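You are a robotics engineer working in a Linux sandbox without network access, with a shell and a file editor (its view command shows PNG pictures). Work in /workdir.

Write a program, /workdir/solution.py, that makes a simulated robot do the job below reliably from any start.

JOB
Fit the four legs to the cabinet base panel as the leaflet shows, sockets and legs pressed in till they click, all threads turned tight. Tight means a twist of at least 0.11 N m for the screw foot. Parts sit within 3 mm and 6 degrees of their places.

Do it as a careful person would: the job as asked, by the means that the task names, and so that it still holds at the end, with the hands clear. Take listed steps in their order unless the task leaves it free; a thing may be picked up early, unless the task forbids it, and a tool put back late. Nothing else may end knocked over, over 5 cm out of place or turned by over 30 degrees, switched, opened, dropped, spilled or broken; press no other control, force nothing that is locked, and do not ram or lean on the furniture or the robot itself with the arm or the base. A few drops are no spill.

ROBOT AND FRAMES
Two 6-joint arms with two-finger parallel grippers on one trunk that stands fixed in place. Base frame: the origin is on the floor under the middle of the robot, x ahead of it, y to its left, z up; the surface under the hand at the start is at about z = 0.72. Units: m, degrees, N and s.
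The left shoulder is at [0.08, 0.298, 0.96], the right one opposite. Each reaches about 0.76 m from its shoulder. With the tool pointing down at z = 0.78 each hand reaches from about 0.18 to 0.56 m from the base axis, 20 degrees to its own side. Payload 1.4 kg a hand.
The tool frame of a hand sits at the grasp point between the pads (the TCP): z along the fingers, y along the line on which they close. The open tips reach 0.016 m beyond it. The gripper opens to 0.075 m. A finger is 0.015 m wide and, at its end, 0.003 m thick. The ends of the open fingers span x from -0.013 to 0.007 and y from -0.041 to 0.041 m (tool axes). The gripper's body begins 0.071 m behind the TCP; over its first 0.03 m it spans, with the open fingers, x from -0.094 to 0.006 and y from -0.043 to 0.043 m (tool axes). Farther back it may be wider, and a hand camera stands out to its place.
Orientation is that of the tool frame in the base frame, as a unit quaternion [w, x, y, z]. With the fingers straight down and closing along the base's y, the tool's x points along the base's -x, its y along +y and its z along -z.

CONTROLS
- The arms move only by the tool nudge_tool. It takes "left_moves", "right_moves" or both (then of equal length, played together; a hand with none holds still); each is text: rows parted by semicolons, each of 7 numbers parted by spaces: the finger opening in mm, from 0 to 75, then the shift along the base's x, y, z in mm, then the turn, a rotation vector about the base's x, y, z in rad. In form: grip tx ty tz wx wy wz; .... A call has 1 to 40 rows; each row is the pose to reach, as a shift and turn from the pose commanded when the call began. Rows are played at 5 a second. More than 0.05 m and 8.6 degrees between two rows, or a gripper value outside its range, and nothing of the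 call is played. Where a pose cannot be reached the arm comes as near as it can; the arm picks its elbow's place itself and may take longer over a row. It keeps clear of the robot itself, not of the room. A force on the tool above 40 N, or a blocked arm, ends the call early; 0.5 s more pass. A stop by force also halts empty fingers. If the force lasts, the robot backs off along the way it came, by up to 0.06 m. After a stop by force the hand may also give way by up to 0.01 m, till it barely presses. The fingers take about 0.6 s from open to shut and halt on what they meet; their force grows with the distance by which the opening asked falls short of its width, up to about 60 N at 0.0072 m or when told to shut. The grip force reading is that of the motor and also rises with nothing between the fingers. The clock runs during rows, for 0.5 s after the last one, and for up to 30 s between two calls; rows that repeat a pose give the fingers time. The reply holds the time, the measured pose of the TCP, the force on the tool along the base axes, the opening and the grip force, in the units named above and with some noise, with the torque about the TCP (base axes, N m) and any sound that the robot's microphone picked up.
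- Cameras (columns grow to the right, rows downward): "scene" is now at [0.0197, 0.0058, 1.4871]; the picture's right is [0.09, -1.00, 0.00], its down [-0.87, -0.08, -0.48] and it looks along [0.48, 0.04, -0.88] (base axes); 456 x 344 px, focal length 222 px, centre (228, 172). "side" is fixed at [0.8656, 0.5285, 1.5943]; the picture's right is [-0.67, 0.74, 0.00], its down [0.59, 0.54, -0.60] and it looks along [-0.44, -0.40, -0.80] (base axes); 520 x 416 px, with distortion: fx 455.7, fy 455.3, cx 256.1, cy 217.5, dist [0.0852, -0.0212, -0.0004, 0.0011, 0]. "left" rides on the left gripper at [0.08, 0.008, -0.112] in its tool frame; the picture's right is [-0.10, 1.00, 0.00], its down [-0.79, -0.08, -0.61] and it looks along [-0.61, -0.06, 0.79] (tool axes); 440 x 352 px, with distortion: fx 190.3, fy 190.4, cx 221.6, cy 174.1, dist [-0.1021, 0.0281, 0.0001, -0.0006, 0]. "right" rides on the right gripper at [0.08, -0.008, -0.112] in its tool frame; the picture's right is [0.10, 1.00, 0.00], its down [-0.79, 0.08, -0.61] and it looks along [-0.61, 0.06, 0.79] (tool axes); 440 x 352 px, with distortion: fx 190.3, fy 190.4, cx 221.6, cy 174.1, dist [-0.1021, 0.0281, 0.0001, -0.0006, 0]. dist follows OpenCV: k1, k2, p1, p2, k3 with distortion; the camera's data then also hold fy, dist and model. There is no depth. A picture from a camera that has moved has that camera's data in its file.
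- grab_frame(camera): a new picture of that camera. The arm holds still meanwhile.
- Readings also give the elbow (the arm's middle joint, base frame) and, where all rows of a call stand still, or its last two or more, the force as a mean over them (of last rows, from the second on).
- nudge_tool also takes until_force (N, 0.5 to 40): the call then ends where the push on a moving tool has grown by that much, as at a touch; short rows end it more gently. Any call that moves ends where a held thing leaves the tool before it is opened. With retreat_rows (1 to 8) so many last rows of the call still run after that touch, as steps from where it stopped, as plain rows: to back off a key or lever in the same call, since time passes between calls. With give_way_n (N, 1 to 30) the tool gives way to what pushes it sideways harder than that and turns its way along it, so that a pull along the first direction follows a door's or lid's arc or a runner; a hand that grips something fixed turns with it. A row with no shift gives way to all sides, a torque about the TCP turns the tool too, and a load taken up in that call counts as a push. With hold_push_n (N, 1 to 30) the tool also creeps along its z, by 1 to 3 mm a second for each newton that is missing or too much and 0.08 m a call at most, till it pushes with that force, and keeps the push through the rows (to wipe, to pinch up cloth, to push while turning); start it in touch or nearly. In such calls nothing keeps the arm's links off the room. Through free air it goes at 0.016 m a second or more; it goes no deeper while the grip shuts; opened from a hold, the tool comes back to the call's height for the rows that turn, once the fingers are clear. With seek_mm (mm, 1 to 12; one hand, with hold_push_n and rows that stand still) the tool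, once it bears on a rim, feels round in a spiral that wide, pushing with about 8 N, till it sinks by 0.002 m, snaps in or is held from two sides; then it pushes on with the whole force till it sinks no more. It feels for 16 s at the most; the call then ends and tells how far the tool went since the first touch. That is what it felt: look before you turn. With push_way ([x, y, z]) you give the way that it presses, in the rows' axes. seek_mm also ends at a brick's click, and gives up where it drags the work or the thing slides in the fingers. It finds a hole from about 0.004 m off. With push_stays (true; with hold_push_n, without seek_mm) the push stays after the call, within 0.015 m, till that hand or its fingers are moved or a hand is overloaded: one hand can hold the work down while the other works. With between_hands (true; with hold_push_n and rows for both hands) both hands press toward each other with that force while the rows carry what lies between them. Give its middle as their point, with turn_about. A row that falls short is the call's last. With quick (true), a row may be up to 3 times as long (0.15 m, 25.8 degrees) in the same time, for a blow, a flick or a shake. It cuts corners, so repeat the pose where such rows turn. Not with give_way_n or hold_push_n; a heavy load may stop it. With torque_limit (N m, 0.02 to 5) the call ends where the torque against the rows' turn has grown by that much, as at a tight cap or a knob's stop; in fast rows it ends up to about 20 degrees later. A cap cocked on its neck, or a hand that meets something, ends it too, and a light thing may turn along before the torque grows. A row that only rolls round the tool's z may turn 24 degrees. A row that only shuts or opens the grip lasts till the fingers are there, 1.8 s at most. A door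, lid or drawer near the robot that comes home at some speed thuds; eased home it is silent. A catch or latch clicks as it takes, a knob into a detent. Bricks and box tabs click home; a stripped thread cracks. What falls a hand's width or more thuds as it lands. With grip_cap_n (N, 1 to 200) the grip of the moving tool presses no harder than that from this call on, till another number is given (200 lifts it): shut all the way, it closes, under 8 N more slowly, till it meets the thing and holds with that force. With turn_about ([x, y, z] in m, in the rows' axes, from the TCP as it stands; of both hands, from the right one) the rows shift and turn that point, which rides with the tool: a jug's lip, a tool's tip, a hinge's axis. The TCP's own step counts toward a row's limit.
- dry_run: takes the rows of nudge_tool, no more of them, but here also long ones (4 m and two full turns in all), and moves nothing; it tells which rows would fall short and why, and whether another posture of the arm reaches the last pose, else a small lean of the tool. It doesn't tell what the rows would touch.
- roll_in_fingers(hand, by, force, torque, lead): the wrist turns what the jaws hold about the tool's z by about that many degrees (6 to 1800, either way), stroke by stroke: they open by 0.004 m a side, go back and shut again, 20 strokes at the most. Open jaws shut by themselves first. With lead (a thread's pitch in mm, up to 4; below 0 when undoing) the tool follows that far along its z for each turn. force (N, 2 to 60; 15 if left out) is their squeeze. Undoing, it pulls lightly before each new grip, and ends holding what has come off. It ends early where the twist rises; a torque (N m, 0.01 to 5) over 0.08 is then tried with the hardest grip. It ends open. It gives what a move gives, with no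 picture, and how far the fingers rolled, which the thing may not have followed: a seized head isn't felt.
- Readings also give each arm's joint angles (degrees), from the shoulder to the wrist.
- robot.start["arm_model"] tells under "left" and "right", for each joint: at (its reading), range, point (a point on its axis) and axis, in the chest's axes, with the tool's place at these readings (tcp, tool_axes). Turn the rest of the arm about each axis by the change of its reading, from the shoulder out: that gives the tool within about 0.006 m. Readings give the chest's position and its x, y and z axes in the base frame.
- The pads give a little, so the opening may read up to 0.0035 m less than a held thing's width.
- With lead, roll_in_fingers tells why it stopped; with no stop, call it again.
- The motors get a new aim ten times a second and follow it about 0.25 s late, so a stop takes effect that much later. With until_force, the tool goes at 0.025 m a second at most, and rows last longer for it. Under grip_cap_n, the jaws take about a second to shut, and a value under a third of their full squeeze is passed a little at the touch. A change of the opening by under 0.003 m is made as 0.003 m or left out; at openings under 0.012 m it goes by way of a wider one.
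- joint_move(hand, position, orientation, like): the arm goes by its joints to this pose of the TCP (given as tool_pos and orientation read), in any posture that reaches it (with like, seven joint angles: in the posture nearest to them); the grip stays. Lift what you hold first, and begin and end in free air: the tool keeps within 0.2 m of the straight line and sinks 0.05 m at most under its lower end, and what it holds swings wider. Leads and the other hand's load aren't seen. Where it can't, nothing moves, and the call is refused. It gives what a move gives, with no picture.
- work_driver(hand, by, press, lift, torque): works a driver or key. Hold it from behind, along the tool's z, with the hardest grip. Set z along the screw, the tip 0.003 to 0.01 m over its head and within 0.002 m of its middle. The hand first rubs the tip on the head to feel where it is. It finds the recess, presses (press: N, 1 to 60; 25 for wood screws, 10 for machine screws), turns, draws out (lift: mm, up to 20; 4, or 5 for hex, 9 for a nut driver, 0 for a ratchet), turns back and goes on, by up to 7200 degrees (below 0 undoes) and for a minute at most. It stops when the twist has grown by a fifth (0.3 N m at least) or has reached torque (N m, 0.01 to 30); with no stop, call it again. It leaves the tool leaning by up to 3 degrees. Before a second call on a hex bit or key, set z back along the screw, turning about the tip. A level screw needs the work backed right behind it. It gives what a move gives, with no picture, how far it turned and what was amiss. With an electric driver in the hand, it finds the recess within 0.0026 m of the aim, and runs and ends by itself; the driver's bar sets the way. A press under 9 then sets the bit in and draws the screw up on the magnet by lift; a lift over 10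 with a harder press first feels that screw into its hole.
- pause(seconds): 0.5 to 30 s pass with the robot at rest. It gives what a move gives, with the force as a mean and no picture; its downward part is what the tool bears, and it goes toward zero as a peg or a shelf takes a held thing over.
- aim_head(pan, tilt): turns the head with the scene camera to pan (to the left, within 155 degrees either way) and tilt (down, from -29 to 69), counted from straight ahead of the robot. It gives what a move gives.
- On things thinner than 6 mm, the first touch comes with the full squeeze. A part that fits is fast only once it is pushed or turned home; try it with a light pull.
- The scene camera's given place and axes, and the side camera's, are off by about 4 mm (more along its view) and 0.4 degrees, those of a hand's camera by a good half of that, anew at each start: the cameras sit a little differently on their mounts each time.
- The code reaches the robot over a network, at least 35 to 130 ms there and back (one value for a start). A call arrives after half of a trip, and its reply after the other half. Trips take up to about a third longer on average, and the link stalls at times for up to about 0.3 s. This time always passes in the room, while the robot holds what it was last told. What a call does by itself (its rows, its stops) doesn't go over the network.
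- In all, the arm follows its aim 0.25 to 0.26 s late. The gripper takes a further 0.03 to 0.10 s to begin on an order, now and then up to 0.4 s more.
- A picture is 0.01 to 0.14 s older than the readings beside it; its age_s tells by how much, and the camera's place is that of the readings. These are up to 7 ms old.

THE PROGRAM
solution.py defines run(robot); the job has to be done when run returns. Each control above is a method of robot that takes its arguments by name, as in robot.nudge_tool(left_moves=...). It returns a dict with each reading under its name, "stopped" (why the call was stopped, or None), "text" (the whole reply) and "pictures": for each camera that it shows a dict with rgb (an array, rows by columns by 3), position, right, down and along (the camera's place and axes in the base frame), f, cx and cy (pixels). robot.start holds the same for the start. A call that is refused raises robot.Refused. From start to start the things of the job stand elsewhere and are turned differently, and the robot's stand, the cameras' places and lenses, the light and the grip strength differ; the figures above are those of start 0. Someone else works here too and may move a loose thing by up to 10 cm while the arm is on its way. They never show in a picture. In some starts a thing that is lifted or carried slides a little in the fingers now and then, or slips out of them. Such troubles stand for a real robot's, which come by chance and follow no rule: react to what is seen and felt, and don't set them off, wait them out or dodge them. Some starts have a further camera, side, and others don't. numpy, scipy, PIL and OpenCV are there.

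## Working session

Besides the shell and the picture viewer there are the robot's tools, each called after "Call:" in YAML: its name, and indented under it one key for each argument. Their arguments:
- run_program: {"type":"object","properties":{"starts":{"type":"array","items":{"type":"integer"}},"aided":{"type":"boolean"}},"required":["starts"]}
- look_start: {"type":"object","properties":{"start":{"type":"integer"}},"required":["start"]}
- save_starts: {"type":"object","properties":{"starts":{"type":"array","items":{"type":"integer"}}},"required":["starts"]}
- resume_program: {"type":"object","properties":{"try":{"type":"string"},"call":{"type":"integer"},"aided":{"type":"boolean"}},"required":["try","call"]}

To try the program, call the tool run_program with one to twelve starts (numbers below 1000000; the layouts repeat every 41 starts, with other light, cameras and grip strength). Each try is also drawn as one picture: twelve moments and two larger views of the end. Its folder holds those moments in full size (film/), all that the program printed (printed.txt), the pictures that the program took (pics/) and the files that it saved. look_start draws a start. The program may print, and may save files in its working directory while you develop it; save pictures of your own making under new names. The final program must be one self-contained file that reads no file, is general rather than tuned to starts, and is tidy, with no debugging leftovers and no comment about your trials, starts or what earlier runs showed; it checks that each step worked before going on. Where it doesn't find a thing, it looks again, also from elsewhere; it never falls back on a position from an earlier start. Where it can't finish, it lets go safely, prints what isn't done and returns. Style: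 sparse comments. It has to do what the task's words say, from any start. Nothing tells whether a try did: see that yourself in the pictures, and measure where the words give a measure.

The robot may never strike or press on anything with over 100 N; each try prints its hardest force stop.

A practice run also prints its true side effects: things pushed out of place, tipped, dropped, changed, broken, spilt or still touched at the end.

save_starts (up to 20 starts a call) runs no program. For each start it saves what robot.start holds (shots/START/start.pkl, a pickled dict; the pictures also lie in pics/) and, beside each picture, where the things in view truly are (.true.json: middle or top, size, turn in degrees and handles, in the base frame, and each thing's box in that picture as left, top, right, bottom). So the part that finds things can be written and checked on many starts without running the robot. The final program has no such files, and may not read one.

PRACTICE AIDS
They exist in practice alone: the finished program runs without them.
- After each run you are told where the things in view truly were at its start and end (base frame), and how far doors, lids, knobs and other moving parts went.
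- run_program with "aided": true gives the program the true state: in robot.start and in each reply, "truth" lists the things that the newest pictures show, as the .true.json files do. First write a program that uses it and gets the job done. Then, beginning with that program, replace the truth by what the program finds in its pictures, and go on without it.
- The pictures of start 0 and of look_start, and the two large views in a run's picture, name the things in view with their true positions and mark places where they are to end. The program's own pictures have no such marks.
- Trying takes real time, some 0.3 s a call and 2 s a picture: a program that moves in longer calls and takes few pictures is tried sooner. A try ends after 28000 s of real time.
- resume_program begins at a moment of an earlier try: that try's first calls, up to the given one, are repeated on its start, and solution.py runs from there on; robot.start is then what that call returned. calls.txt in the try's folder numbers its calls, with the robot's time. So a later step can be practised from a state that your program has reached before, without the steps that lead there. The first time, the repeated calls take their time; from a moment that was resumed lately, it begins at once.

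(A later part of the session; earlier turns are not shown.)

```bash
cd /workdir; cat src/e_arm.py src/g_rig.py
```

```text
# ---------------------------------------------------------------- arms

class Setback(Exception):
    """A step did not work; the job goes on after a new look."""


OPEN = 0.075
FLIPPED = spin(np.pi, 1)
ROBOT_BED = Body(Shape('bed', [Solid((0.3, 0.46), -0.3, 0)], [loop(ring(4), 0, 1)], ANY), shift(-0.135, 0, 0.875))


def blend(A, B, f):
    return nudged(A, np.multiply.outer(f, gap(A, B)))


def step_sizes(poses):
    """Distance and angle from each pose to the next."""
    cos = (np.einsum('nij,nij->n', poses[1:, :3, :3], poses[:-1, :3, :3]) - 1) / 2
    return np.linalg.norm(np.diff(poses[:, :3, 3], axis=0), axis=1), np.arccos(np.clip(cos, -1, 1))


class Arm:
    def __init__(self, rig, side):
        self.rig, self.side, start = rig, side, rig.robot.start
        self.chain = Chain(start['arm_model'][side], np.array(start['chest position']))
        self.outward = 1 if side == 'left' else -1
        self.given_mount = inv(self.read) @ camera_pose(start['pictures'][side])
        self.mount = true_mount(start['pictures'][side], self.given_mount, self.opening)
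        self.grip, self.held, self.parked = OPEN, None, False

    @property
    def read(self):
        return frame(from_quaternion(self.reading('orientation')), self.reading('tool_pos'))

    @property
    def pose(self):
        return self.rig.calibration.true_pose(self.side, self.chain, self.read)

    @property
    def opening(self):
        return self.reading('gripper_width')

    def reading(self, name):
        return np.array(self.rig.last[f'{self.side}_{name}'], float)

    def to_read(self, pose):
        return self.rig.calibration.read_pose(self.side, self.chain, pose)

    def joints(self, pose):
        return self.chain.inverse(self.to_read(pose))

    def strain(self, pose):
        """Cost of a posture, high near the joints' limits and infinite beyond them."""
        slack = self.chain.slack(self.joints(pose)) / RAD
        return np.where(slack > 0, np.maximum(1 - slack / 25, 0) ** 2 + 3 * np.maximum(1 - slack / 5, 0), np.inf)

    def outline(self):
        points = hand_points(max(self.grip, self.opening))
        return np.vstack([points, self.held.surface]) if self.held else points

    def play(self, reads, grips=None, **options):
        """Run poses (as the arm reads them) as the rows of one call."""
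        start = self.read
        grips = np.broadcast_to(self.grip if grips is None else grips, len(reads))
        rows = '; '.join(' '.join(f'{v:.5f}' for v in (1000 * g, *gap(start, T) * np.repeat([1000, 1], 3)))
                         for T, g in zip(reads, grips))
        reply = self.rig.call('nudge_tool', **{f'{self.side}_moves': rows}, **options)
        self.grip, self.parked = float(grips[-1]), False
        moved = gap(start, self.read)
        self.rig.calibration.fade(self.side, np.linalg.norm(moved[:3]) + 0.15 * np.linalg.norm(moved[3:]))
        if self.held and self.opening < 0.75 * WIDTH[self.held.shape]:
            name, self.held = self.held.shape.name, None
            raise Setback(f'the {name} slipped out of the fingers')
        return reply

    def paced(self, reads, step, angle):
        """Rows along a path that keep to these steps, hurry no joint and end softly, lest the links swing."""
        path = np.array([self.read, *reads])
        counts = (np.max(np.divide(step_sizes(path), [[step], [angle]]), 0) * 3 + 1).astype(int)
        path = np.vstack([path[:1]] + [blend(A, B, np.arange(1, n + 1) / n) for A, B, n in zip(path, path[1:], counts)])
        joints = np.abs(np.diff(self.chain.inverse(path), axis=0)).max(1)
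        effort = np.r_[0, np.cumsum(np.max(np.divide([*step_sizes(path), joints], [[step], [angle], [9 * RAD]]), 0) + 1e-9)]
        marks = effort[-1] - np.r_[0, 0.12, 0.5, np.arange(1.2, effort[-1])]
        at = np.interp(marks[marks > 0][::-1], effort, np.arange(len(path))) - 1e-9
        return [blend(path[int(k)], path[int(k) + 1], k % 1) for k in np.maximum(at, 0)]

    def follow(self, reads, step=0.045, angle=8 * RAD, grip=None, **options):
        while len(reads):
            rows = self.paced(reads, step, angle)
            count = min(40, np.sum(np.cumsum(step_sizes(np.array([self.read] + rows))[1]) < 172 * RAD))
            reply = self.play(rows[:count], grip, **options)
            reads = [] if reply['stopped'] else rows[count:]
        return reply

    def line(self, *poses, **options):
        return self.follow(self.to_read(np.array(poses)), **options)

    def settle(self, pose, within=0.0007):
        for _ in range(3):
            miss = gap(self.pose, pose)
            if np.linalg.norm(miss[:3] * [1, 1, 0.5]) < within and np.linalg.norm(miss[3:]) < 0.6 * RAD:
                break
            self.line(blend(self.pose, pose, 0.7 if np.linalg.norm(miss[:3]) < 0.002 else 1), step=0.02)

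    def set_grip(self, opening, **options):
        return self.play([self.read], opening, **options)

    def route(self, goal):
        """Joint-space path to the goal that keeps clear of everything, by way of raised postures if need be."""
        def raised(q, k):
            return np.clip(q + np.array([0, -9, 0, 9, 0, 0]) * k * RAD, *self.chain.LIMITS)

        def clearance(q):
            tools = self.rig.calibration.true_pose(self.side, self.chain, self.chain.forward(q)[0])
            return self.rig.headroom(carry(tools, outline)).min(-1)

        outline = self.outline()
        first, last = self.chain.inverse(self.read), self.joints(goal)
        ends = clearance(np.array([first, last])) - 0.003
        best = (-np.inf, None)
        for a, b in ((0, 0), (1, 0), (0, 1), (1, 1), (2, 1), (1, 2), (2, 2), (3, 3), (4, 4)):
            stops = [first] + [raised(q, k) for q, k in ((first, a), (last, b)) if k] + [last]
            path = np.vstack([np.linspace(p, q, int(np.abs(q - p).max() / (2 * RAD)) + 2)[1:] for p, q in zip(stops, stops[1:])])
            away = np.abs(path[:, None] - [first, last]).max(-1)
            spare = (clearance(path) - np.minimum((ends + 0.04 * away).min(1), 0.025)).min()
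            best = max(best, (spare, path), key=lambda option: option[0])
            if spare > 0:
                break
        if best[0] < -0.015:
            raise Setback('no clear way for the hand')
        return self.chain.forward(best[1])[0]

    def travel(self, goal, grip=None):
        for other in self.rig.arms:
            if other is not self:
                other.park()
        reply = self.follow(self.route(goal), grip=grip)
        if np.linalg.norm(self.pose[:3, 3] - goal[:3, 3]) > 0.02:
            raise Setback(f"the {self.side} hand stopped on its way ({reply['stopped']})")

    def park(self):
        if not self.parked:
            self.parked = True
            try:
                self.travel(shift(*self.chain.base + [0.05, 0.19 * self.outward, 0.04]) @ spin(self.outward * 70 * RAD) @ FLIPPED)
            finally:
                self.parked = True

    def snap(self):
        """Take a picture and refine the calibration with the slabs in it."""
        calibration = self.rig.calibration
        view = View(self.rig.call('grab_frame', camera=self.side)['pictures'][self.side])
        read = view.pose @ inv(self.given_mount)

        def locate():
            view.tool = calibration.true_pose(self.side, self.chain, read)
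            view.pose = view.tool @ self.mount
            view.held = [Body(self.held.shape, view.tool @ self.held.pose)] if self.held else []

        locate()
        view.block_gripper(view.tool, self.opening)
        slopes = calibration.arm_slopes(self.side, self.chain, read, view.eye)
        view.support = calibration.absorb(view, locate, slopes, self.rig.parts)
        return view

    def look(self, slab=None):
        """A view in which the given slab is found, if need be some way off."""
        calibration = self.rig.calibration
        before = calibration.x.copy(), calibration.cov.copy()
        for doubt, least in ((0, 0.6), (0.004, 0.6), (0.012, 0.5)):
            if doubt:
                calibration.loosen(slab, doubt, 8 * doubt)
                calibration.jolt(self.side)
            view = self.snap()
            if slab not in view.support or share(view.support[slab]) > least:
                return view
            calibration.x, calibration.cov = before[0].copy(), before[1].copy()
        raise Setback(f'the {calibration.SHAPES[slab].name} is not where it was')

    def viewpoint(self, target, distance, earlier, along):
        """Cost and tool pose for seeing a point ahead of the fingertips, from another side than the earlier views."""
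        axes = leaning(ball_of_axes(12 * RAD, 48 * RAD))[:, None]
        tools = (frame(axes) @ spin(np.arange(0, 360, 15) * RAD) @ FLIPPED).reshape(-1, 4, 4)
        sight = rotate(tools @ self.mount, unit(np.array([0, -0.42, 1])))
        tools[:, :3, 3] = target - distance * sight - rotate(tools, self.mount[:3, 3])
        cost = self.strain(tools) + ((angle_between(sight, -UP) - 25 * RAD) / (20 * RAD)) ** 2
        cost += 0.3 * np.abs(self.joints(tools) - self.chain.inverse(self.read))[:, 3:].max(1)
        for view in earlier:
            cost += 4 * np.maximum(1 - angle_between(sight, target - view.eye) / (40 * RAD), 0)
        if along is not None:
            cost += 8 * np.maximum(1 - np.abs(dot(sight, along)) / 0.6, 0)
        best = np.argsort(cost)[:250]
        room = self.rig.headroom(carry(tools[best], self.outline())).min(1)
        cost = np.where(room > 0.02, cost[best], np.inf)
        for body in self.rig.bodies():
            if body.distance(target) > 0.012:
                cost += 3 * body.hides(target + 0 * sight[best], target - distance * sight[best])
        return cost.min(), tools[best[cost.argmin()]]

    def look_at(self, target, distance, earlier=(), along=None, slab=None):
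        for farther in (1, 1.15, 1.35, 1.7):
            cost, tool = self.viewpoint(target, distance * farther, earlier, along)
            if np.isfinite(cost):
                self.travel(tool, OPEN)
                return self.look(slab)
        raise Setback('no place to look from')


class Rig:
    """The robot with what it knows of the table."""

    def __init__(self, robot):
        self.robot, self.last = robot, robot.start
        self.calibration = Calibration(0.72)
        self.parts, self.area, self.unsure, self.clicks = [], None, True, 0
        self.arms = [Arm(self, 'left'), Arm(self, 'right')]

    def call(self, name, **arguments):
        reply = getattr(self.robot, name)(**arguments)
        if 'left_tool_pos' in reply:
            self.last = reply
        self.clicks += any(sound in str(reply.get('heard')) for sound in ('snap', 'click'))
        return reply

    def bodies(self, but=None):
        return self.calibration.slabs() + [part for part in self.parts if part is not but]

    def missing(self):
        known = [body.shape for body in self.parts + [arm.held for arm in self.arms if arm.held]]
        return [shape for shape in SET_HEIGHT if known.count(shape) < 4]

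    def nearest_arm(self, place):
        return min(self.arms, key=lambda arm: np.linalg.norm((place - arm.chain.base)[:2]))

    def open_seats(self, shape):
        """The places still to be filled with parts of this shape."""
        filled = [part.seat for part in self.parts if part.shape is shape]
        panel = self.calibration.slab(0).pose
        return [Part(shape, panel @ shift(*at + SET_HEIGHT[shape] * UP), self.calibration, 0, seat)
                for seat, at in enumerate(PANEL.seats) if seat not in filled]

    def clearance(self, P, but=None):
        """Distance of points from the table and all that is known to stand on it."""
        height = P[..., 2] - self.calibration.table
        room = np.minimum(height, ROBOT_BED.distance(P))
        if self.area is None:
            return room
        low, high = P.reshape(-1, 3).min(0), P.reshape(-1, 3).max(0)
        for body in self.bodies(but):
            middle, reach = body.middle, body.shape.radius + 0.04
            if np.linalg.norm(middle - np.clip(middle, low, high)) < reach:
                near = (np.abs(P - middle) < reach).all(-1)
                room[near] = np.minimum(room[near], body.distance(P[near]))
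        panel = self.calibration.slab(0)
        foot = panel.surface[:, 0].max() + 0.015
        leaflet = np.maximum.reduce([0.92 * (foot - P[..., 0]) + 0.39 * height, height - 0.28,
                                     np.abs(P[..., 1] - panel.middle[1]) - 0.31])
        return np.minimum.reduce([room, leaflet, np.maximum(inside(self.area, P), height - 0.10)])

    def headroom(self, P):
        """Clearance for a hand on its way, which stays high while parts are unaccounted for."""
        return np.minimum(self.clearance(P), P[..., 2] - self.calibration.table - (0.085 if self.missing() else 0.025))

    def overview(self):
        """A scan of the whole table with the arms out of the way."""
        for arm in self.arms:
            arm.park()
        if np.abs(np.array(self.last['head pan, tilt']) - [0, 60]).max() > 1:
            self.call('aim_head', pan=0, tilt=60)
        calibration = self.calibration
        view = View(self.call('grab_frame', camera='scene')['pictures']['scene'])
        given, slopes = view.pose, np.eye(76)[calibration.HEAD]

        def locate():
            view.pose = nudged(given, calibration.x[calibration.HEAD])

        def lost(least):
            view.support = calibration.absorb(view, locate, slopes, self.parts)
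            return [i for i in range(3) if i not in view.support or share(view.support[i]) < least]

        locate()
        for i in range(3):
            calibration.loosen(i, 0.002, 1 * RAD)
        moved = lost(0.55)
        if moved:
            places = find_slabs(view, calibration.table)
            for i in moved:
                calibration.place_slab(i, places[i])
            if 0 in lost(0.4):
                raise Setback('the panel cannot be made out')
        scan = Scan(view, calibration)
        self.area = scan.free_area()
        return scan
```

```bash
cd /workdir; cat src/f_scan.py src/h_survey.py src/i_plan.py
```

```text
# ---------------------------------------------------------------- telling things from the table

def disc(radius):
    return cv2.getStructuringElement(cv2.MORPH_ELLIPSE, (2 * max(1, round(radius)) + 1,) * 2)


def blur(image, size):
    return cv2.GaussianBlur(image.astype(np.float32), (0, 0), size)


def background(tones, surface, spread, scale):
    """The tones of a plain surface as they would be with nothing on it."""
    usual = np.median(tones[surface], 0) if surface.any() else np.zeros(2)
    plain = surface & (np.abs(tones - usual) < [0.4, 0.15]).all(-1)
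    for size in (0.06 * scale, 0.035 * scale):
        smooth = usual + blur((tones - usual) * plain[..., None], size) / (blur(plain, size)[..., None] + 1e-6)
        plain &= np.linalg.norm(tones - smooth, axis=-1) < 1.5 * spread
    return smooth


class Scan:
    """A picture read against the bare table and the slabs."""

    def __init__(self, view, calibration):
        self.view, self.table, self.slabs = view, calibration.table, calibration.slabs()
        pixels = np.stack(np.indices(view.grey.shape)[::-1], -1)
        P = self.ground = view.on_level(pixels, self.table).reshape(*view.grey.shape, 3)
        self.scale = view.focal[0] / (1.15 * (view.eye[2] - self.table))
        self.tones = blur(np.dstack([np.log(view.grey + 8), view.tones[..., 1] / (view.grey + 8)]), 0.002 * self.scale)
        self.from_slabs = np.min([slab.distance(P) for slab in self.slabs], 0)
        panel = self.slabs[0]
        self.region = (view.free > 0) & (np.abs(P[..., :2] - [0.48, 0]) < [0.28, 0.95]).all(-1)
        self.region &= (angle_between(view.eye - P, UP) < 55 * RAD) & ~ROBOT_BED.hides(P, view.eye, -0.01)
        self.region &= (P[..., 0] < carry(panel.pose, PANEL.corners)[:, 0].max() + 0.035) | (np.abs(P[..., 1] - panel.middle[1]) > 0.25)
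        self.bare = ~np.any([self.around(view.cover_body(slab), 0.003) for slab in self.slabs], 0)

    def around(self, mask, distance):
        return cv2.dilate(mask.astype(np.uint8), disc(distance * self.scale)) > 0

    def free_area(self):
        """Lines (normal, offset) that bound the plain table top on the left and the right."""
        near = self.region & self.bare & (self.from_slabs < 0.12)
        miss = self.tones - np.median(self.tones[near], 0)
        plain = self.region & ((np.abs(miss + [0.1, 0]) < [0.65, 0.13]).all(-1) | ~self.bare)
        labels = cv2.connectedComponents(cv2.morphologyEx(plain.astype(np.uint8), cv2.MORPH_OPEN, disc(0.012 * self.scale)))[1]
        main = np.bincount(labels[near & (labels > 0)]).argmax()
        hull = cv2.convexHull(self.ground[labels == main][:, :2].astype(np.float32))
        corners = cv2.approxPolyDP(hull, 0.006, True)[:, 0].astype(float)
        normals = unit(np.roll(corners, -1, 0) - corners)[:, ::-1] * [1, -1]
        normals *= np.sign(dot(normals, corners - corners.mean(0)))[:, None]
        return np.c_[normals, dot(normals, corners)][np.abs(normals[:, 1]) > 0.5]

    def spots(self, area, parts):
        """Strength and place of what may be a part: first the dark things, then those of any tone."""
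        view = self.view
        region = self.region & (inside(area, self.ground) > 0.008)
        region &= ~self.around(sum((view.cover_body(part) for part in parts + view.held), 0 * view.free), 0.005)
        holes = [carry(slab.pose, slot[:3, 3] * [1, 1, 0] + HOLE[shape] * ring(16))
                 for slab in self.slabs[1:] for shape, slot in BOARD_SLOTS]
        region &= view.cover(holes) == 0
        miss = self.tones - background(self.tones, region & self.bare, 0.06, self.scale)
        dark = region * np.clip(-miss[..., 0] - 1.5 * np.abs(miss[..., 1]), 0, 1)
        shade = np.where(miss[..., 0] < 0, 0.7 * np.exp(-self.from_slabs / 0.02), 0)
        odd = (region & self.bare) * (np.linalg.norm(miss, axis=-1) - shade - 0.04)
        for slab, spread in zip(self.slabs, (0.08, 0.25, 0.25)):
            top = region & ~self.around(view.cover([carry(slab.pose, slab.shape.corners[4:])]) == 0, 0.003)
            miss = self.tones - background(self.tones, top, spread, self.scale)
            odd[top] = 0.7 * (np.linalg.norm(miss, axis=-1) - spread)[top]
        return (self.peaks(blur(dark, 0.011 * self.scale) / 0.35),
                self.peaks(blur(np.clip(odd, 0, 0.3), 0.016 * self.scale) / 0.05))

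    def peaks(self, score):
        found = []
        for row, column in np.argwhere((score >= cv2.dilate(score, disc(0.025 * self.scale))) & (score > 1)):
            place = self.view.on_level([column, row], self.table + 0.022)[0]
            for slab in self.slabs:
                above = self.view.on_level([column, row], slab.pose[2, 3] + 0.018)[0]
                if (np.abs(carry(inv(slab.pose), above)[:2]) < slab.shape.half).all():
                    place = above
            found.append((score[row, column], place))
        return sorted(found, key=lambda spot: -spot[0])


def inside(area, P):
    return (area[:, 2] - P[..., :2] @ area[:, :2].T).min(-1)


# ---------------------------------------------------------------- finding the parts

def rotations_of(shape):
    R = leaning(ball_of_axes(12 * RAD, 180 * RAD))
    return (R[:, None] @ spin(np.arange(0, 180, 15) * RAD)[:, :3, :3]).reshape(-1, 3, 3) if shape is SOCKET else R


def merit(held):
    return held[0] - 0.3 * held[1]


def can_rest(rig, body):
    """Whether a part could be there: in a slot or seat, or else touching something without sinking into it."""
    if any(part.distance(body.middle) < 0.002 for part in rig.parts):
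        return False
    slots = [rig.calibration.slab(i).pose @ slot for i in (1, 2) for shape, slot in BOARD_SLOTS if shape is body.shape]
    if any(not unlike(body.shape, body.pose, pose) for pose in slots + [seat.pose for seat in rig.open_seats(body.shape)]):
        return True
    gaps = [body.surface[:, 2] - rig.calibration.table] + [other.distance(body.surface) for other in rig.bodies()]
    return -0.005 < np.min(gaps) < 0.006


def recognise(rig, views, place):
    """The missing, resting part that best explains the edges around a place, or None."""
    best, others = (10, None), rig.bodies()
    for shape in rig.missing():
        extent = (0.036, 0.036, 0.024) if shape is LEG else (0.024, 0.024, 0.016)
        middle = place + (0.012 if shape is LEG else 0.004) * UP
        for body in search_body(shape, rotations_of(shape), views, others, middle, extent, 6):
            held = fit_body(body, views, others)
            if share(held) > 0.42 and merit(held) > best[0] and can_rest(rig, body):
                best = (merit(held), body)
    return best[1]


def inspect(rig, place):
    """Look at a place from two or three sides and note the part there, if any."""
    arm, others = rig.nearest_arm(place), rig.bodies()
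    views = [arm.look_at(place, 0.2)]
    dark, odd = Scan(views[0], rig.calibration).spots(rig.area, rig.parts)
    place = next((spot for _, spot in dark + odd if np.linalg.norm(spot - place) < 0.04), place)
    views.append(arm.look_at(place, 0.2, views))
    body = recognise(rig, views, place)
    if body and (body.shape is LEG or share(support(body, views, others)) < 0.6):
        views.append(arm.look_at(body.middle, 0.18, views, body.axis if body.shape is LEG else None))
        options = [body] + [Body(LEG, body.pose @ shift(z=-LEG_LENGTH) @ FLIPPED)] * (body.shape is LEG)
        body = max(options, key=lambda option: merit(fit_body(option, views, others)))
        if share(support(body, views[-1:], others)) < 0.35:
            body = None
    if body and abs(body.axis[2]) > np.cos(4 * RAD):
        body.pose = swing(np.cross(body.axis, UP * np.sign(body.axis[2])), body.middle) @ body.pose
        fit_body(body, views, others, close_to(body.pose, 0.003, 0.003, 0.1 * RAD), (2, 2))
    if body:
        under = [i for i, slab in enumerate(rig.calibration.slabs()) if slab.distance(body.middle - 0.03 * UP) < 0]
        rig.parts.append(Part(body.shape, body.pose, rig.calibration, *under[:1]))


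def check_places(rig, slab, places):
    """Note the parts that stand at these (shape, pose on the slab) places."""
    calibration, views = rig.calibration, []
    for aim, distance in ((0.5, 0.3), (1, 0.25)):
        target = carry(calibration.slab(slab).pose, np.mean([T[:3, 3] for _, T in places], 0))
        target[1] = aim * target[1] + (1 - aim) * calibration.slab(0).middle[1]
        views.append(rig.nearest_arm(target).look_at(target, distance, views, slab=slab))
    for shape, local in sorted(places, key=lambda place: -place[1][2, 3]):
        part = Part(shape, calibration.slab(slab).pose @ local, calibration, slab)
        if shape in rig.missing() and all(other.distance(part.middle) > 0 for other in rig.parts):
            held = fit_body(part, views, rig.bodies(), close_to(part.pose, 0.0015, 0.0005, 0.1 * RAD))
            if share(held) > 0.33:
                rig.parts.append(part)


def follow_up(rig, scan, least):
    """Inspect the spots of a scan, strongest first, while parts are missing."""
    tried = []
    while rig.missing() and len(tried) < 10:
        dark, odd = scan.spots(rig.area, rig.parts)
        spots = [(s / 1.3, place) for s, place in odd]
        if rig.missing() != [LEG]:
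            spots = dark + spots
        spots = [place for s, place in spots if s > least and all(np.linalg.norm(place - t) > 0.035 for t in tried)]
        if not spots:
            return
        tried.append(spots[0])
        inspect(rig, spots[0])


def survey(rig):
    """Look, more closely each round, until all twelve parts are known."""
    for effort in range(4):
        if effort == 2:
            rig.parts = [part for part in rig.parts if part.seat is not None]
        scan = rig.overview()
        if effort == 2 or not rig.parts:
            for slab in (1, 2):
                check_places(rig, slab, BOARD_SLOTS)
        follow_up(rig, scan, 1.2 if effort else 1.6)
        if effort == 1 and rig.missing():
            for seat in next((seats for seats in map(rig.open_seats, SET_HEIGHT) if seats), []):
                check_places(rig, 0, [(seat.shape, seat.local)])
        if effort == 3:
            for y, x in ((y, x) for y in np.arange(-0.6, 0.7, 0.24) for x in (0.33, 0.58)):
                place = np.array([x, y, rig.calibration.table])
                if rig.missing() and inside(rig.area, place) > -0.05:
                    follow_up(rig, Scan(rig.nearest_arm(place).look_at(place, 0.3), rig.calibration), 1.4)
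        if not rig.missing():
            break
    rig.unsure = False


# ---------------------------------------------------------------- planning grasps

PAD = np.array([-0.003, 0.0, 0.006])
AZIMUTHS, PITCHES = np.arange(0, 360, 10) * RAD, np.arange(-175, 181, 5) * RAD
GRIP_DEPTH = {SOCKET: (0.008, 0.012), LEG: (0.018, 0.067), FOOT: (0.0005, 0.0115)}
REST_TILTS = {SOCKET: (0, 88), LEG: (0, 90), FOOT: (0, 55, 90)}
SPARE, HOVER = 0.016, 0.04


def grasp(shape, azimuth, pitch):
    """The tool's pose in the part's frame; the fingers close across the part's axis."""
    depth = np.interp(np.abs(pitch), [60 * RAD, 120 * RAD], GRIP_DEPTH[shape])
    return shift(z=-depth) @ spin(azimuth) @ FLIPPED @ spin(-np.asarray(pitch), 1) @ shift(*-PAD)


GRASPS = {shape: grasp(shape, AZIMUTHS[None], PITCHES[:, None]) for shape in SET_HEIGHT}


def backed(tool, distance):
    """The tool drawn back as nearly upward as the open fingers allow."""
    closing = tool[..., :3, 1]
    return frame(p=distance * unit(UP - closing * closing[..., 2:])) @ tool


def hand_cost(arm, body, tools, mover, heights=(0, 0.015, 0.045)):
    """Cost of these tool poses at a body, with the way to them; the mover is the part that the body stands for."""
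    tilt = angle_between(tools[..., :3, 2], -UP)
    near = np.linalg.norm((body.middle - arm.chain.base)[:2]) < 0.8
    cost = np.where(near & (tilt < 62 * RAD), (tilt / (45 * RAD)) ** 2, np.inf)
    live = np.isfinite(cost)
    if live.any():
        cost[live] += np.maximum(*(arm.strain(backed(tools[live], h)) for h in (0, heights[-1])))
    spare = np.full(cost.shape, np.inf)
    for h, wider in [(0, 0)] + [(h, SPARE) for h in heights]:
        live = np.isfinite(cost) & (spare > 0)
        if live.any():
            points = hand_points(WIDTH[body.shape] + wider)
            P = carry(backed(tools[live], h), points)
            room = arm.rig.clearance(P, mover)
            if wider:
                room = np.minimum(room, body.distance(P))
            spare[live] = np.minimum(spare[live], (room - 0.001 - 0.08 * np.clip(0.004 - points[:, 2], 0, 0.1)).min(-1))
    return cost + np.where(spare > 0, 0.6 * np.maximum(1 - spare / 0.004, 0), np.inf)


def grasp_costs(rig, body, mover):
    """For each arm, the cost of every grasp (pitch by azimuth) of the body."""
    way = np.vstack([body.surface, body.surface + 0.02 * UP])
    blocked = body is not mover and any(p.distance(way).min() < 0.004 for p in rig.parts if p is not mover and p.seat is None)
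    return np.array([hand_cost(arm, body, body.pose @ GRASPS[body.shape], mover) for arm in rig.arms]) + (np.inf if blocked else 0)


def paired(pick, put):
    """Cost of taking and setting down with one grasp, by spin of the goal, arm, pitch and azimuth."""
    return np.array([pick + np.roll(put, -k, -1) for k in range(len(AZIMUTHS))])


def seat_spins(shape):
    """Cost of each spin of a part in its seat: a socket's dowels allow two."""
    return np.where((shape is not SOCKET) | (np.abs(np.sin(AZIMUTHS)) < 1e-6), 0, np.inf)


class Move:
    """The cheapest way to bring a part to a goal with one grasp."""

    def __init__(self, rig, part, goal, pick, put, spins):
        cost = paired(pick, put) + spins[:, None, None, None]
        k, a, i, j = np.unravel_index(cost.argmin(), cost.shape)
        self.cost, self.arm, self.part, self.hold = cost.min(), rig.arms[a], part, GRASPS[part.shape][i, j]
        self.goal = Part(part.shape, goal.pose @ spin(AZIMUTHS[k]), rig.calibration, goal.slab, goal.seat)


def free_spots(rig, mover):
    """Roomy places on the table in easy reach: of each arm, and of both."""
    grid = np.stack(np.meshgrid(np.arange(0.26, 0.62, 0.015), np.arange(-0.65, 0.65, 0.015), rig.calibration.table), -1).reshape(-1, 3)
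    room = np.min([body.distance(grid + 0.01 * UP) for body in rig.bodies(mover)] + [inside(rig.area, grid) - 0.03], 0)
    cramp = np.where(room > 0.045, 3 * np.maximum(0.1 - room, 0), np.inf)
    reach = [np.abs(np.linalg.norm((grid - arm.chain.base)[:, :2], axis=1) - 0.33) + 0.1 * np.abs(grid[:, 1] - arm.chain.base[1])
             for arm in rig.arms]
    return [grid[(cramp + r).argmin()] for r in reach + [np.maximum(*reach)]]


def resting(rig, shape, spot, tilt=0.0, heading=0.0):
    pose = spin(heading) @ spin(tilt, 1)
    lowest = rotate(pose @ spin(AZIMUTHS), shape.corners)[..., 2].min()
    return Part(shape, shift(*spot - rotate(pose, shape.middle) * [1, 1, 0] - lowest * UP) @ pose, rig.calibration)


def detour(rig, part, pick, put=None):
    """A move that sets the part down where it can be taken for the goal with these grasp costs, or None."""
    shape, spots, n = part.shape, free_spots(rig, part), len(AZIMUTHS)
    upright = [grasp_costs(rig, resting(rig, shape, spot), part) for spot in spots]
    for tilt in REST_TILTS[shape]:
        moves = []
        for spot, standing in zip(spots, upright):
            for heading in AZIMUTHS[::4] if tilt else [0]:
                rest = resting(rig, shape, spot, tilt * RAD, heading)
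                costs = grasp_costs(rig, rest, part) if tilt else standing
                onward = np.zeros(n)
                if put is not None:
                    direct = paired(costs, put).min((1, 2, 3))
                    onward = np.array([(np.roll(direct, k) + seat_spins(shape)).min() for k in range(n)])
                if tilt:
                    onward = np.minimum(onward, 5 + min(paired(costs, other).min() for other in upright))
                moves.append(Move(rig, part, rest, pick, costs, onward))
        best = min(moves, key=lambda move: move.cost)
        if np.isfinite(best.cost):
            return best
    return None


def plan(rig, shape):
    """The next move for this shape: far seats first, each with the part that suits the whole best."""
    parts = [part for part in rig.parts if part.shape is shape and part.seat is None]
    seats = sorted(rig.open_seats(shape), key=lambda s: -np.linalg.norm((s.middle - rig.nearest_arm(s.middle).chain.base)[:2]))
    seats = seats[:len(parts)]
    picks = [grasp_costs(rig, part, part) for part in parts]
    puts = [[grasp_costs(rig, seat, part) for part in parts] for seat in seats]
    moves = [[Move(rig, part, seat, pick, put, seat_spins(shape)) for part, pick, put in zip(parts, picks, row)]
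             for seat, row in zip(seats, puts)]

    def price(move):
        return min(move.cost, 7) + 2 * np.linalg.norm(move.part.middle - move.goal.middle)

    order = min(permutations(range(len(parts)), len(seats)), key=lambda o: sum(price(row[k]) for row, k in zip(moves, o)))
    for row, costs, k in zip(moves, puts, order):
        if row[k].cost < 7:
            return row[k]
        if np.isfinite(costs[k]).any():
            options = [move for move in (detour(rig, parts[k], picks[k], costs[k]), row[k]) if move and np.isfinite(move.cost)]
            if options:
                return options[0]
    direct = min((move for row in moves for move in row), key=lambda move: move.cost, default=None)
    if direct and np.isfinite(direct.cost):
        return direct
    targets = [body.middle for body in seats + [part for part, pick in zip(parts, picks) if not np.isfinite(pick).any()]]
    for part in rig.parts:
        if part.seat is None and any(0 < np.linalg.norm(part.middle - target) < 0.11 for target in targets):
            move = detour(rig, part, grasp_costs(rig, part, part))
            if move:
                return move
    rig.parts = [part for part in rig.parts if part not in parts]
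    raise Setback(f'no {shape.name} can be brought to its place')
```

```bash
cd /workdir; cat src/j_hands.py src/k_job.py; cat tools/x_log.py tools/x_dev.py tools/dev_build.sh tools/show.py
```

```text
# ---------------------------------------------------------------- handling

def confirm(arm, part):
    """Look at the part once more and correct its pose."""
    view, others = arm.look(part.slab), arm.rig.bodies(part)
    held = fit_body(part, [view], others, close_to(part.pose, 0.001, 0.001, (0.1 if part.plumb else 1) * RAD), (6, 4, 3, 2, 2))
    if share(held) < 0.4:
        arm.rig.parts.remove(part)
        raise Setback(f'the {part.shape.name} is not where it was seen')
    return held


def after_contact(arm, slab):
    calibration = arm.rig.calibration
    calibration.jolt(arm.side)
    for i in range(3):
        if i == slab or calibration.slab(i).distance(arm.pose[:3, 3]) < 0.05:
            calibration.loosen(i, 0.0015, 0.7 * RAD)


def descend(arm, tool):
    """Go the last stretch slowly, and give up at a touch."""
    for force in (12, 18):
        reply = arm.line(tool, step=0.005, until_force=force)
        if not reply['stopped'] or np.linalg.norm(gap(arm.pose, tool)[:3]) < 0.002:
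            return arm.settle(tool)
    raise Setback('the fingers met something on their way down')


def take(arm, part, hold):
    rig, shape = arm.rig, part.shape
    arm.travel(backed(part.pose @ hold, HOVER), WIDTH[shape] + SPARE)
    confirm(arm, part)
    arm.line(backed(part.pose @ hold, 0.025), step=0.012)
    descend(arm, part.pose @ hold)
    confirm(arm, part)
    arm.settle(part.pose @ hold, 0.001)
    pose = inv(arm.pose) @ part.pose
    arm.set_grip(0, grip_cap_n=200)
    rig.parts.remove(part)
    if abs(arm.opening + 0.001 - WIDTH[shape]) > 0.004:
        raise Setback(f'the fingers did not close on the {shape.name} as they should')
    point = carry(pose, hold[:3, 3] * UP)
    centred = shift(y=-point[1]) @ swing(np.cross(pose[:3, 2], unit(pose[:3, 2] * [1, 0, 1])), point)
    arm.held = Body(shape, centred @ pose)
    after_contact(arm, part.slab)
    arm.line(shift(z=0.045) @ arm.pose, step=0.012)
    look_in_hand(arm)


def look_in_hand(arm, slab=None):
    """See how the held part sits. It may have slid or swung, but stays midway between the pads."""
    view, guess, others = arm.look(slab), arm.held.pose, arm.rig.bodies()
    point = carry(inv(guess), PAD) * UP
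    view.held = []

    def fit(start, axes, spread, swung):
        def prior(pose):
            P = inv(view.tool) @ pose
            slide = rotate(view.tool, carry(P, point) - carry(guess, point)) @ axes / spread
            spun = dot(gap(guess, P)[3:], guess[:3, 2]) / RAD
            return np.r_[slide, (P - guess)[:3, 2] / swung, spun, carry(P, point)[1] / 0.0005, P[1, 2] / (0.7 * RAD)]

        body = Body(arm.held.shape, start)
        return fit_body(body, [view], others, prior, (5, 3, 2, 2)), inv(view.tool) @ body.pose

    sight = leaning(unit(carry(view.tool, PAD) - view.eye))
    held, pose = fit(view.tool @ guess, sight, [0.001, 0.001, 0.0002], 0.2 * RAD)
    moved = np.linalg.norm(carry(pose, point) - carry(guess, point)) > 0.0015
    for sag, swung in [(0, 0)] + [(s, a) for s in (0, 0.006, 0.012) for a in (0, -12, 12) if s or a]:
        start = shift(z=-sag) @ view.tool @ swing([0, swung * RAD, 0], PAD) @ guess
        slid = fit(start, np.eye(3), [0.0007, 0.0007, 0.004], 4 * RAD)
        if share(slid[0]) > share(held) + (-0.03 if moved else 0.07):
            (held, pose), moved = slid, False
        if share(held) > 0.6:
            break
    if share(held) < 0.35:
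        raise Setback(f'the {arm.held.shape.name} cannot be made out in the hand')
    arm.held = Body(arm.held.shape, pose)
    return held


def above(arm, goal, height):
    """The tool pose that holds the part so high over its goal."""
    return shift(z=height) @ goal.pose @ inv(arm.held.pose)


def height_over(arm, goal):
    return (arm.pose @ arm.held.pose - goal.pose)[2, 3]


def push_down(arm, force, rows, **options):
    return arm.play([arm.read] * rows, hold_push_n=force, push_way=[0, 0, -1], **options)


def set_in(arm, goal):
    """Lower the held part into its seat; where it lands on the rim, try again a little to one side."""
    entry = ENTRY[goal.shape]
    arm.travel(above(arm, goal, entry + 0.025))
    look_in_hand(arm, 0)
    for ahead, aside in 0.0018 * np.array([(0, 0), (1, 0), (-1, 0), (0, 1), (0, -1), (2, 0), (-2, 0)]):
        arm.line(above(arm, goal, entry + 0.005), step=0.012)
        look_in_hand(arm, 0)
        sight = unit((goal.middle - carry(arm.pose, arm.mount[:3, 3])) * [1, 1, 0])
        arm.settle(shift(*ahead * sight + aside * np.cross(UP, sight)) @ above(arm, goal, entry + 0.003), 0.0005)
        for force, rows in ((4, 8 + round(entry / 0.003)), (9, 5)):
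            push_down(arm, force, rows)
            if height_over(arm, goal) < 0.55 * entry:
                return
        arm.line(shift(z=0.02) @ arm.pose, step=0.008)
        after_contact(arm, 0)
    raise Setback(f'the {goal.shape.name} did not go in')


def press_home(arm, clicks):
    for force in (18, 30):
        if arm.rig.clicks == clicks:
            push_down(arm, force, 10)
    if arm.rig.clicks == clicks:
        arm.line(shift(z=-0.02) @ arm.pose, step=0.002)
    push_down(arm, 1, 8)
    if arm.rig.clicks == clicks:
        arm.line(shift(z=0.05) @ arm.pose, step=0.008)
        after_contact(arm, 0)
        raise Setback(f'the {arm.held.shape.name} did not click')


def let_go(arm, goal):
    arm.held = None
    arm.rig.parts.append(goal)
    arm.set_grip(WIDTH[goal.shape] + SPARE)
    arm.line(backed(arm.pose, 0.045), step=0.015)
    after_contact(arm, goal.slab)


def set_down(arm, goal):
    """Stand or lay the held part on the table, then see how it has come to rest."""
    arm.travel(above(arm, goal, 0.03))
    look_in_hand(arm)
    arm.line(above(arm, goal, 0.005), step=0.01)
    arm.settle(above(arm, goal, 0.004), 0.001)
    push_down(arm, 2, 8)
    let_go(arm, goal)
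    arm.rig.parts.remove(goal)
    inspect(arm.rig, goal.middle * [1, 1, 0] + (arm.rig.calibration.table + 0.022) * UP)


def carry_out(move):
    arm, goal = move.arm, move.goal
    take(arm, move.part, move.hold)
    if goal.seat is None:
        return set_down(arm, goal)
    clicks = arm.rig.clicks
    set_in(arm, goal)
    if goal.shape is not FOOT:
        press_home(arm, clicks)
        goal.fast = True
    let_go(arm, goal)


# ---------------------------------------------------------------- screwing

THREAD = THREAD_TURNS * 2 * np.pi


def sunk(angle):
    return shift(z=-LEAD * np.asarray(angle) / (2 * np.pi))


def best_stroke(rig, foot):
    """Arm, pitch, first azimuth and length of the best clockwise stroke at a foot."""
    step, best = 5 * RAD, (0, None)
    azimuths, pitches = np.arange(72) * step, np.arange(0, 56, 5) * RAD
    lowest = Body(FOOT, sunk(THREAD - min(foot.turned, THREAD)) @ foot.pose)
    for arm in rig.arms:
        tools = lowest.pose @ shift(z=-0.002) @ grasp(FOOT, azimuths[None], pitches[:, None])
        for pitch, costs in zip(pitches, hand_cost(arm, lowest, tools, foot, (0, 0.012))):
            run = 0
            for k in range(2 * len(azimuths)):
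                run = run + 1 if costs[k % len(azimuths)] < 3.2 else 0
                length = min(run - 1, 32) * step
                worth = length - 0.5 * pitch - 3 * max(pitch - 42 * RAD, 0) * length / np.pi
                best = max(best, (worth, (arm, pitch, k * step - (run - 1) * step / 2 + length / 2, length)),
                           key=lambda option: option[0])
    if best[1] is None:
        raise Setback('no room to turn the foot')
    return best[1]


def twist(arm, foot, angle, step, torque):
    """Turn the gripped foot clockwise, following its thread. Gives the angle made and whether the twist rose."""
    start, steps = arm.pose, np.linspace(0, angle, 40)[1:]
    poses = sunk(steps) @ swing(np.outer(-steps, UP), foot.pose[:3, 3]) @ start
    reply = arm.line(*poses, angle=step, torque_limit=torque)
    turned = -gap(start, arm.pose)[5]
    foot.pose = sunk(min(foot.turned + turned, THREAD) - min(foot.turned, THREAD)) @ foot.pose
    foot.turned += turned
    return turned, 'torque' in str(reply['stopped'])


def thread_left(arm, foot):
    """The angle by which a foot is still to be turned, judged by its height in a picture."""
    view, body = arm.look(0), Body(FOOT, foot.pose)
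    home = sunk(THREAD - min(foot.turned, THREAD)) @ foot.pose
    fits = []
    for height in (0, 0.004, 0.008):
        body.pose = shift(z=height) @ home
        held = fit_body(body, [view], arm.rig.bodies(foot), close_to(body.pose, 0.0005, 0.003, 0.2 * RAD), (3, 2, 2))
        fits.append((held[0], (body.pose - home)[2, 3] / LEAD * 2 * np.pi))
    return max(fits)[1]


def screw_tight(rig, foot):
    """Turn the foot stroke by stroke till it is down and withstands a second, slow twist."""
    arm, pitch, first, length = best_stroke(rig, foot)
    opening, jams = WIDTH[FOOT] + SPARE, 0

    def tool(azimuth):
        return foot.pose @ shift(z=-0.002) @ grasp(FOOT, azimuth, pitch)

    arm.travel(backed(tool(first), 0.025), opening)
    arm.look(0)
    descend(arm, tool(first))
    while foot.turned < 1.7 * THREAD and jams < 4:
        arm.look(0)
        arm.settle(tool(first))
        arm.set_grip(0, grip_cap_n=12)
        if abs(arm.opening - WIDTH[FOOT]) > 0.005:
            break
        slow = foot.turned + length > THREAD - 30 * RAD
        turned, rose = twist(arm, foot, length, (4 if slow else 8) * RAD, 0.2)
        stuck = False
        if rose and length - turned > 6 * RAD:
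            more, rose = twist(arm, foot, 8 * RAD, 1 * RAD, 0.1)
            turned, stuck = turned + more, rose and more < 3 * RAD
        arm.set_grip(opening)
        after_contact(arm, 0)
        if stuck and foot.turned > THREAD - 90 * RAD and thread_left(arm, foot) < 360 * RAD:
            foot.fast = True
            arm.line(backed(arm.pose, 0.04), step=0.015)
            return
        jams += stuck
        arm.line(*tool(np.linspace(first - turned, first, 30)), tool(first))
    rig.parts.remove(foot)
    raise Setback('the foot does not get tight')


# ---------------------------------------------------------------- the job

PATIENCE = 14


def put_aside(arm):
    """Free the hand of its part on the nearest spot where it can be set down."""
    rig, shape, options = arm.rig, arm.held.shape, []
    for spot in free_spots(rig, None):
        for tilt in REST_TILTS[shape]:
            for heading in AZIMUTHS[::4] if tilt else [0]:
                rest = resting(rig, shape, spot, tilt * RAD, heading)
                costs = hand_cost(arm, rest, rest.pose @ spin(AZIMUTHS) @ inv(arm.held.pose), None) + tilt
                options.append((costs.min(), rest.pose @ spin(AZIMUTHS[costs.argmin()])))
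    set_down(arm, Part(shape, min(options, key=lambda option: option[0])[1], rig.calibration))


def withdraw(arm):
    """Open an empty hand and bring it up out of whatever it is near."""
    if not arm.held and arm.grip == 0:
        arm.set_grip(min(max(arm.opening + SPARE, 0.05), OPEN), grip_cap_n=200)
    if not arm.parked and arm.rig.clearance(carry(arm.pose, arm.outline())).min() < 0.02:
        arm.line(backed(arm.pose, HOVER), step=0.01, until_force=20)


def undone(rig):
    fitted = [part.shape for part in rig.parts if part.fast]
    return {shape: 4 - fitted.count(shape) for shape in SET_HEIGHT if fitted.count(shape) < 4}


def advance(rig):
    """Do the next thing that is due."""
    for arm in rig.arms:
        if arm.held:
            return put_aside(arm)
    if rig.unsure:
        return survey(rig)
    for part in rig.parts:
        if part.seat is not None and not part.fast:
            return screw_tight(rig, part)
    shape = next(iter(undone(rig)))
    if not any(part.shape is shape and part.seat is None for part in rig.parts):
        raise Setback(f'no {shape.name} is to be seen')
    carry_out(plan(rig, shape))
    rig.unsure = bool(rig.missing())


def work(rig):
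    setbacks, troubled = 0, False
    for _ in range(90):
        try:
            if troubled:
                troubled = False
                for arm in rig.arms:
                    withdraw(arm)
            if setbacks > PATIENCE or not undone(rig):
                break
            advance(rig)
        except (Setback, rig.robot.Refused) as trouble:
            print('Setback:', trouble)
            setbacks, troubled, rig.unsure = setbacks + 1, True, True
    for arm in rig.arms:
        arm.park()
    left = ', '.join(f'{count} {shape.name}(s)' for shape, count in undone(rig).items())
    print(f'Not fitted: {left}.' if left else 'All sockets and legs have clicked and all feet are tight.')


def run(robot):
    work(Rig(robot))


class Logged:
    def __init__(self, robot):
        self.robot, self.start, self.Refused, self.log, self.offset = robot, robot.start, robot.Refused, [('start', {}, robot.start)], 0

    @property
    def count(self):
        return self.offset + len(self.log) - 1

    def __getattr__(self, name):
        def call(**k):
            try:
                o = getattr(self.robot, name)(**k)
            except self.Refused as e:
                self.log.append((name, k, str(e)))
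                raise
            self.log.append((name, k, o))
            return o
        return call


def _named():
    return {k: v for k, v in globals().items() if isinstance(v, (Shape, type)) and getattr(v, '__module__', None) == __name__}


def _dump(thing, path):
    import pickle
    names = {id(v): k for k, v in _named().items()}

    class P(pickle.Pickler):
        def persistent_id(self, o):
            return 'robot' if isinstance(o, Logged) else names.get(id(o))

        def reducer_override(self, o):
            if isinstance(o, View):
                d = {k: v for k, v in vars(o).items() if k not in ('grey', 'tones', 'maps', 'rgb')}
                return (View, (dict(rgb=o.rgb.astype(np.uint8), f=1, cx=0, cy=0, right=[1, 0, 0], down=[0, 1, 0], along=[0, 0, 1], position=[0, 0, 0]),), d)
            if id(type(o)) in names:
                return (object.__new__, (type(o),), vars(o)) if not isinstance(o, Exception) else NotImplemented
            return NotImplemented
    with open(path, 'wb') as f:
        P(f).dump(thing)


def _load(path, robot=None):
    import pickle

    class U(pickle.Unpickler):
        def persistent_load(self, k):
            return robot if k == 'robot' else globals()[k]
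    return U(open(path, 'rb')).load()


def checkpoint(rig, name='', **more):
    _dump((rig, more), f'state_{rig.robot.count}.pkl')
    print(f'[checkpoint {name}: call {rig.robot.count}, t={rig.last["time_s"]:.0f}]')


def restore(robot, folder, call):
    robot.offset = call
    return _load(f'/workdir/runs/{folder}/state_{call}.pkl', robot)


def logged(job):
    def run(robot):
        import pickle
        np.set_printoptions(suppress=True, precision=2, linewidth=200)
        r = Logged(robot)
        try:
            job(r)
        finally:
            pickle.dump(r.log, open('log.pkl', 'wb'))
    return run


import functools, os, time
_log, _rig, _last_view = None, None, [None]


def note(*a):
    global _log
    _log = _log or open('dev.txt', 'w')
    print(f'{_rig.robot.count} {_rig.last["time_s"]:.0f}s' if _rig else '', *a, file=_log, flush=True)


def mg(A, B):
    return (gap(A, B) * np.repeat([1000, 1 / RAD], 3)).round(1)


def desc(b):
    return f'{b.shape.name}{b.middle.round(3).tolist()}/{angle_between(b.axis, UP) / RAD:.0f}' if b else None


def keep(label, view, bodies):
    _dump((label, view, [Body(b.shape, b.pose) for b in bodies]), f'view_{view.call:03d}.pkl')


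def things():
    for n, k, o in _rig.robot.log[::-1]:
        if isinstance(o, dict) and 'truth' in o:
            return o['truth']
    return []


def true_rel(body):
    """truth minus estimate of the middle, both relative to the panel"""
    T = things()
    p = [t for t in T if 'panel' in t['name']]
    c = [t for t in T if body.shape.name in t['name'].split()[-1]]
    if not p or not c:
        return ''
    P = shift(*p[0]['centre']) @ shift(z=0.009) @ spin(p[0]['yaw'] * RAD)
    E = _rig.calibration.slab(0).pose
    if dot(P[:3, 0], E[:3, 0]) < 0:
        P = P @ spin(np.pi)
    d = [(carry(E @ inv(P), t['centre']) - body.middle, t) for t in c]
    d, t = min(d, key=lambda x: np.linalg.norm(x[0]))
    return f"TRUE{(d * 1000).round(1)} tilt {t['tilt']} est {angle_between(body.axis, UP) / RAD:.1f}"


def wrap(owner, name):
    def deco(f):
        old = getattr(owner, name) if owner else globals()[name]
        new = functools.wraps(old)(lambda *a, **k: f(old, *a, **k))
        setattr(owner, name, new) if owner else globals().__setitem__(name, new)
    return deco


def shares(view):
    return ' '.join(f'{i}:{share(h):.2f}/{h[1]:.0f}' for i, h in view.support.items())


@wrap(Rig, 'call')
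def _(old, rig, name, **k):
    global _rig
    _rig = rig
    r = old(rig, name, **k)
    if r.get('stopped') or r.get('heard'):
        side = 'left' if 'left_moves' in k else 'right'
        note('  !', {a: b for a, b in k.items() if 'moves' not in a}, str(r.get('stopped'))[:110], r.get('heard'), r.get(side + '_contact_force'))
    return r


@wrap(Arm, 'snap')
def _(old, arm, *a, **k):
    v = old(arm, *a, **k)
    v.call = arm.rig.robot.count
    _last_view[0] = v
    keep('look', v, arm.rig.bodies() + v.held)
    low = [i for i, h in v.support.items() if share(h) < 0.6]
    if low:
        note('  look', shares(v))
    return v


@wrap(Rig, 'overview')
def _(old, rig):
    s = old(rig)
    s.view.call = rig.robot.count
    keep('overview', s.view, rig.bodies())
    note('overview', shares(s.view), 'missing', [x.name for x in rig.missing()])
    return s


@wrap(None, 'check_places')
def _(old, rig, slab, places):
    n = len(rig.parts)
    old(rig, slab, places)
    note('places', slab, ''.join(p.shape.name[0] for p in rig.parts[n:]), shares(_last_view[0]))


@wrap(None, 'inspect')
def _(old, rig, place):
    n, t0 = len(rig.parts), time.time()
    old(rig, place)
    b = rig.parts[-1] if len(rig.parts) > n else None
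    note('inspect', place.round(3).tolist(), desc(b), b and f'{share(support(b, _last_view, rig.bodies(b))):.2f} {true_rel(b)}')
    keep('inspect', _last_view[0], [b] if b else [Body(FOOT, shift(*place))])


@wrap(None, 'plan')
def _(old, rig, shape):
    t0 = time.process_time()
    m = old(rig, shape)
    tilt = [round(angle_between((b.pose @ m.hold)[:3, 2], -UP) / RAD) for b in (m.part, m.goal)]
    pitch = np.arctan2(-m.hold[2, 0], -m.hold[2, 2]) / RAD
    note('PLAN', m.arm.side, desc(m.part), '->', m.goal.seat, desc(m.goal), f'cost {m.cost:.2f} pitch {pitch:.0f} tool tilts {tilt} cpu {time.process_time() - t0:.1f}')
    return m


@wrap(None, 'confirm')
def _(old, arm, part):
    p0 = part.pose
    try:
        h = old(arm, part)
        note('  confirm', f'{share(h):.2f}/{h[1]:.0f}', mg(p0, part.pose), true_rel(part))
    finally:
        keep('confirm', _last_view[0], [part])


@wrap(None, 'look_in_hand')
def _(old, arm, *a):
    p0 = arm.held.pose
    try:
        h = old(arm, *a)
        note('  in hand', f'{share(h):.2f}/{h[1]:.0f}', mg(p0, arm.held.pose), f'w {arm.opening * 1000:.1f}', shares(_last_view[0]), true_rel(Body(arm.held.shape, arm.pose @ arm.held.pose)))
    finally:
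        if arm.held:
            keep('in hand', _last_view[0], [Body(arm.held.shape, _last_view[0].tool @ arm.held.pose)])


_goal = [None]


@wrap(None, 'set_in')
def _(old, arm, goal):
    _goal[0] = goal
    old(arm, goal)


@wrap(None, 'set_down')
def _(old, arm, goal):
    _goal[0] = goal
    old(arm, goal)


@wrap(None, 'push_down')
def _(old, arm, force, rows, **k):
    before = mg(_goal[0].pose, arm.pose @ arm.held.pose)
    r = old(arm, force, rows, **k)
    note('  push', force, k or '', before[:3], '->', mg(_goal[0].pose, arm.pose @ arm.held.pose), 'F', arm.reading('contact_force'))
    return r


@wrap(None, 'best_stroke')
def _(old, rig, foot):
    r = old(rig, foot)
    note('STROKE', r[0].side, np.round(np.array(r[1:]) / RAD))
    return r


@wrap(None, 'twist')
def _(old, arm, foot, angle, step, torque):
    r = old(arm, foot, angle, step, torque)
    T = things()
    t = [t for t in T if 'foot' in t['name'] and np.linalg.norm(np.array(t['centre']) - foot.middle) < 0.03]
    note('  twist', round(foot.turned / RAD), 'by', round(r[0] / RAD, 1), r[1], 'M', arm.reading('moment'), 'F', arm.reading('contact_force'), f'w {arm.opening * 1000:.1f}',
         'panel', (arm.rig.calibration.x[1:4] * [1000, 1000, 1 / RAD]).round(1), [(x['centre'][2], x['yaw'], x['tilt']) for x in t])
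    return r


@wrap(None, 'thread_left')
def _(old, arm, foot):
    r = old(arm, foot)
    note('  thread left', round(r / RAD))
    return r


@wrap(None, 'advance')
def _(old, rig):
    _dump((rig, {}), f'state_{rig.robot.count}.pkl')
    note('-- state', rig.robot.count, f'real {time.time() - _t0:.0f}')
    try:
        return old(rig)
    except Exception as e:
        note('SETBACK', repr(e))
        raise


_t0 = time.time()
PATIENCE = 4


def run(robot):
    global _rig
    import pickle
    np.set_printoptions(suppress=True, precision=2, linewidth=200)
    r = Logged(robot)
    try:
        if RESUME:
            _rig = restore(r, *RESUME)[0]
            _rig.last = robot.start
        else:
            _rig = Rig(r)
        work(_rig)
    finally:
        note('END', f'real {time.time() - _t0:.0f}')
        pickle.dump([(n, k, {a: b for a, b in o.items() if a != 'pictures'} if isinstance(o, dict) else o) for n, k, o in r.log], open('log.pkl', 'wb'))
#!/bin/bash
# usage: dev_build.sh [folder call]
cd /workdir
if [ -n "$1" ]; then echo "RESUME = ('$1', $2)" > /tmp/resume.py; else echo "RESUME = None" > /tmp/resume.py; fi
python3 tools/build.py tools/x_log.py /tmp/resume.py tools/x_dev.py $EXTRA
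import sys
sys.path.insert(0,'/workdir/tools')
import dev, lib
from dev import *
exec(open('/workdir/tools/x_log.py').read(), vars(lib))
def view(run,n): return lib._load(glob.glob(f'/workdir/runs/{run}*/view_{int(n):03d}.pkl')[0])
def state(run,n): return lib._load(glob.glob(f'/workdir/runs/{run}*/state_{n}.pkl')[0])[0]
if __name__=='__main__':
    half=float(sys.argv[3]) if len(sys.argv)>3 else .06
    size=int(sys.argv[4]) if len(sys.argv)>4 else 300
    ims=[]
    for n in sys.argv[2].split(','):
        label,v,bodies=view(sys.argv[1],n)
        if half==0 or label in('look','overview'):
            c=carry(v.pose,[0,0,1]); ims.append(crop(v,bodies,c,220/v.focal[0],size,label=f'{n} {label}'))
        else: ims.append(crop(v,bodies,bodies[0].middle,half,size,label=f'{n} {label}'))
    sheet(ims,min(len(ims),1560//size))
```

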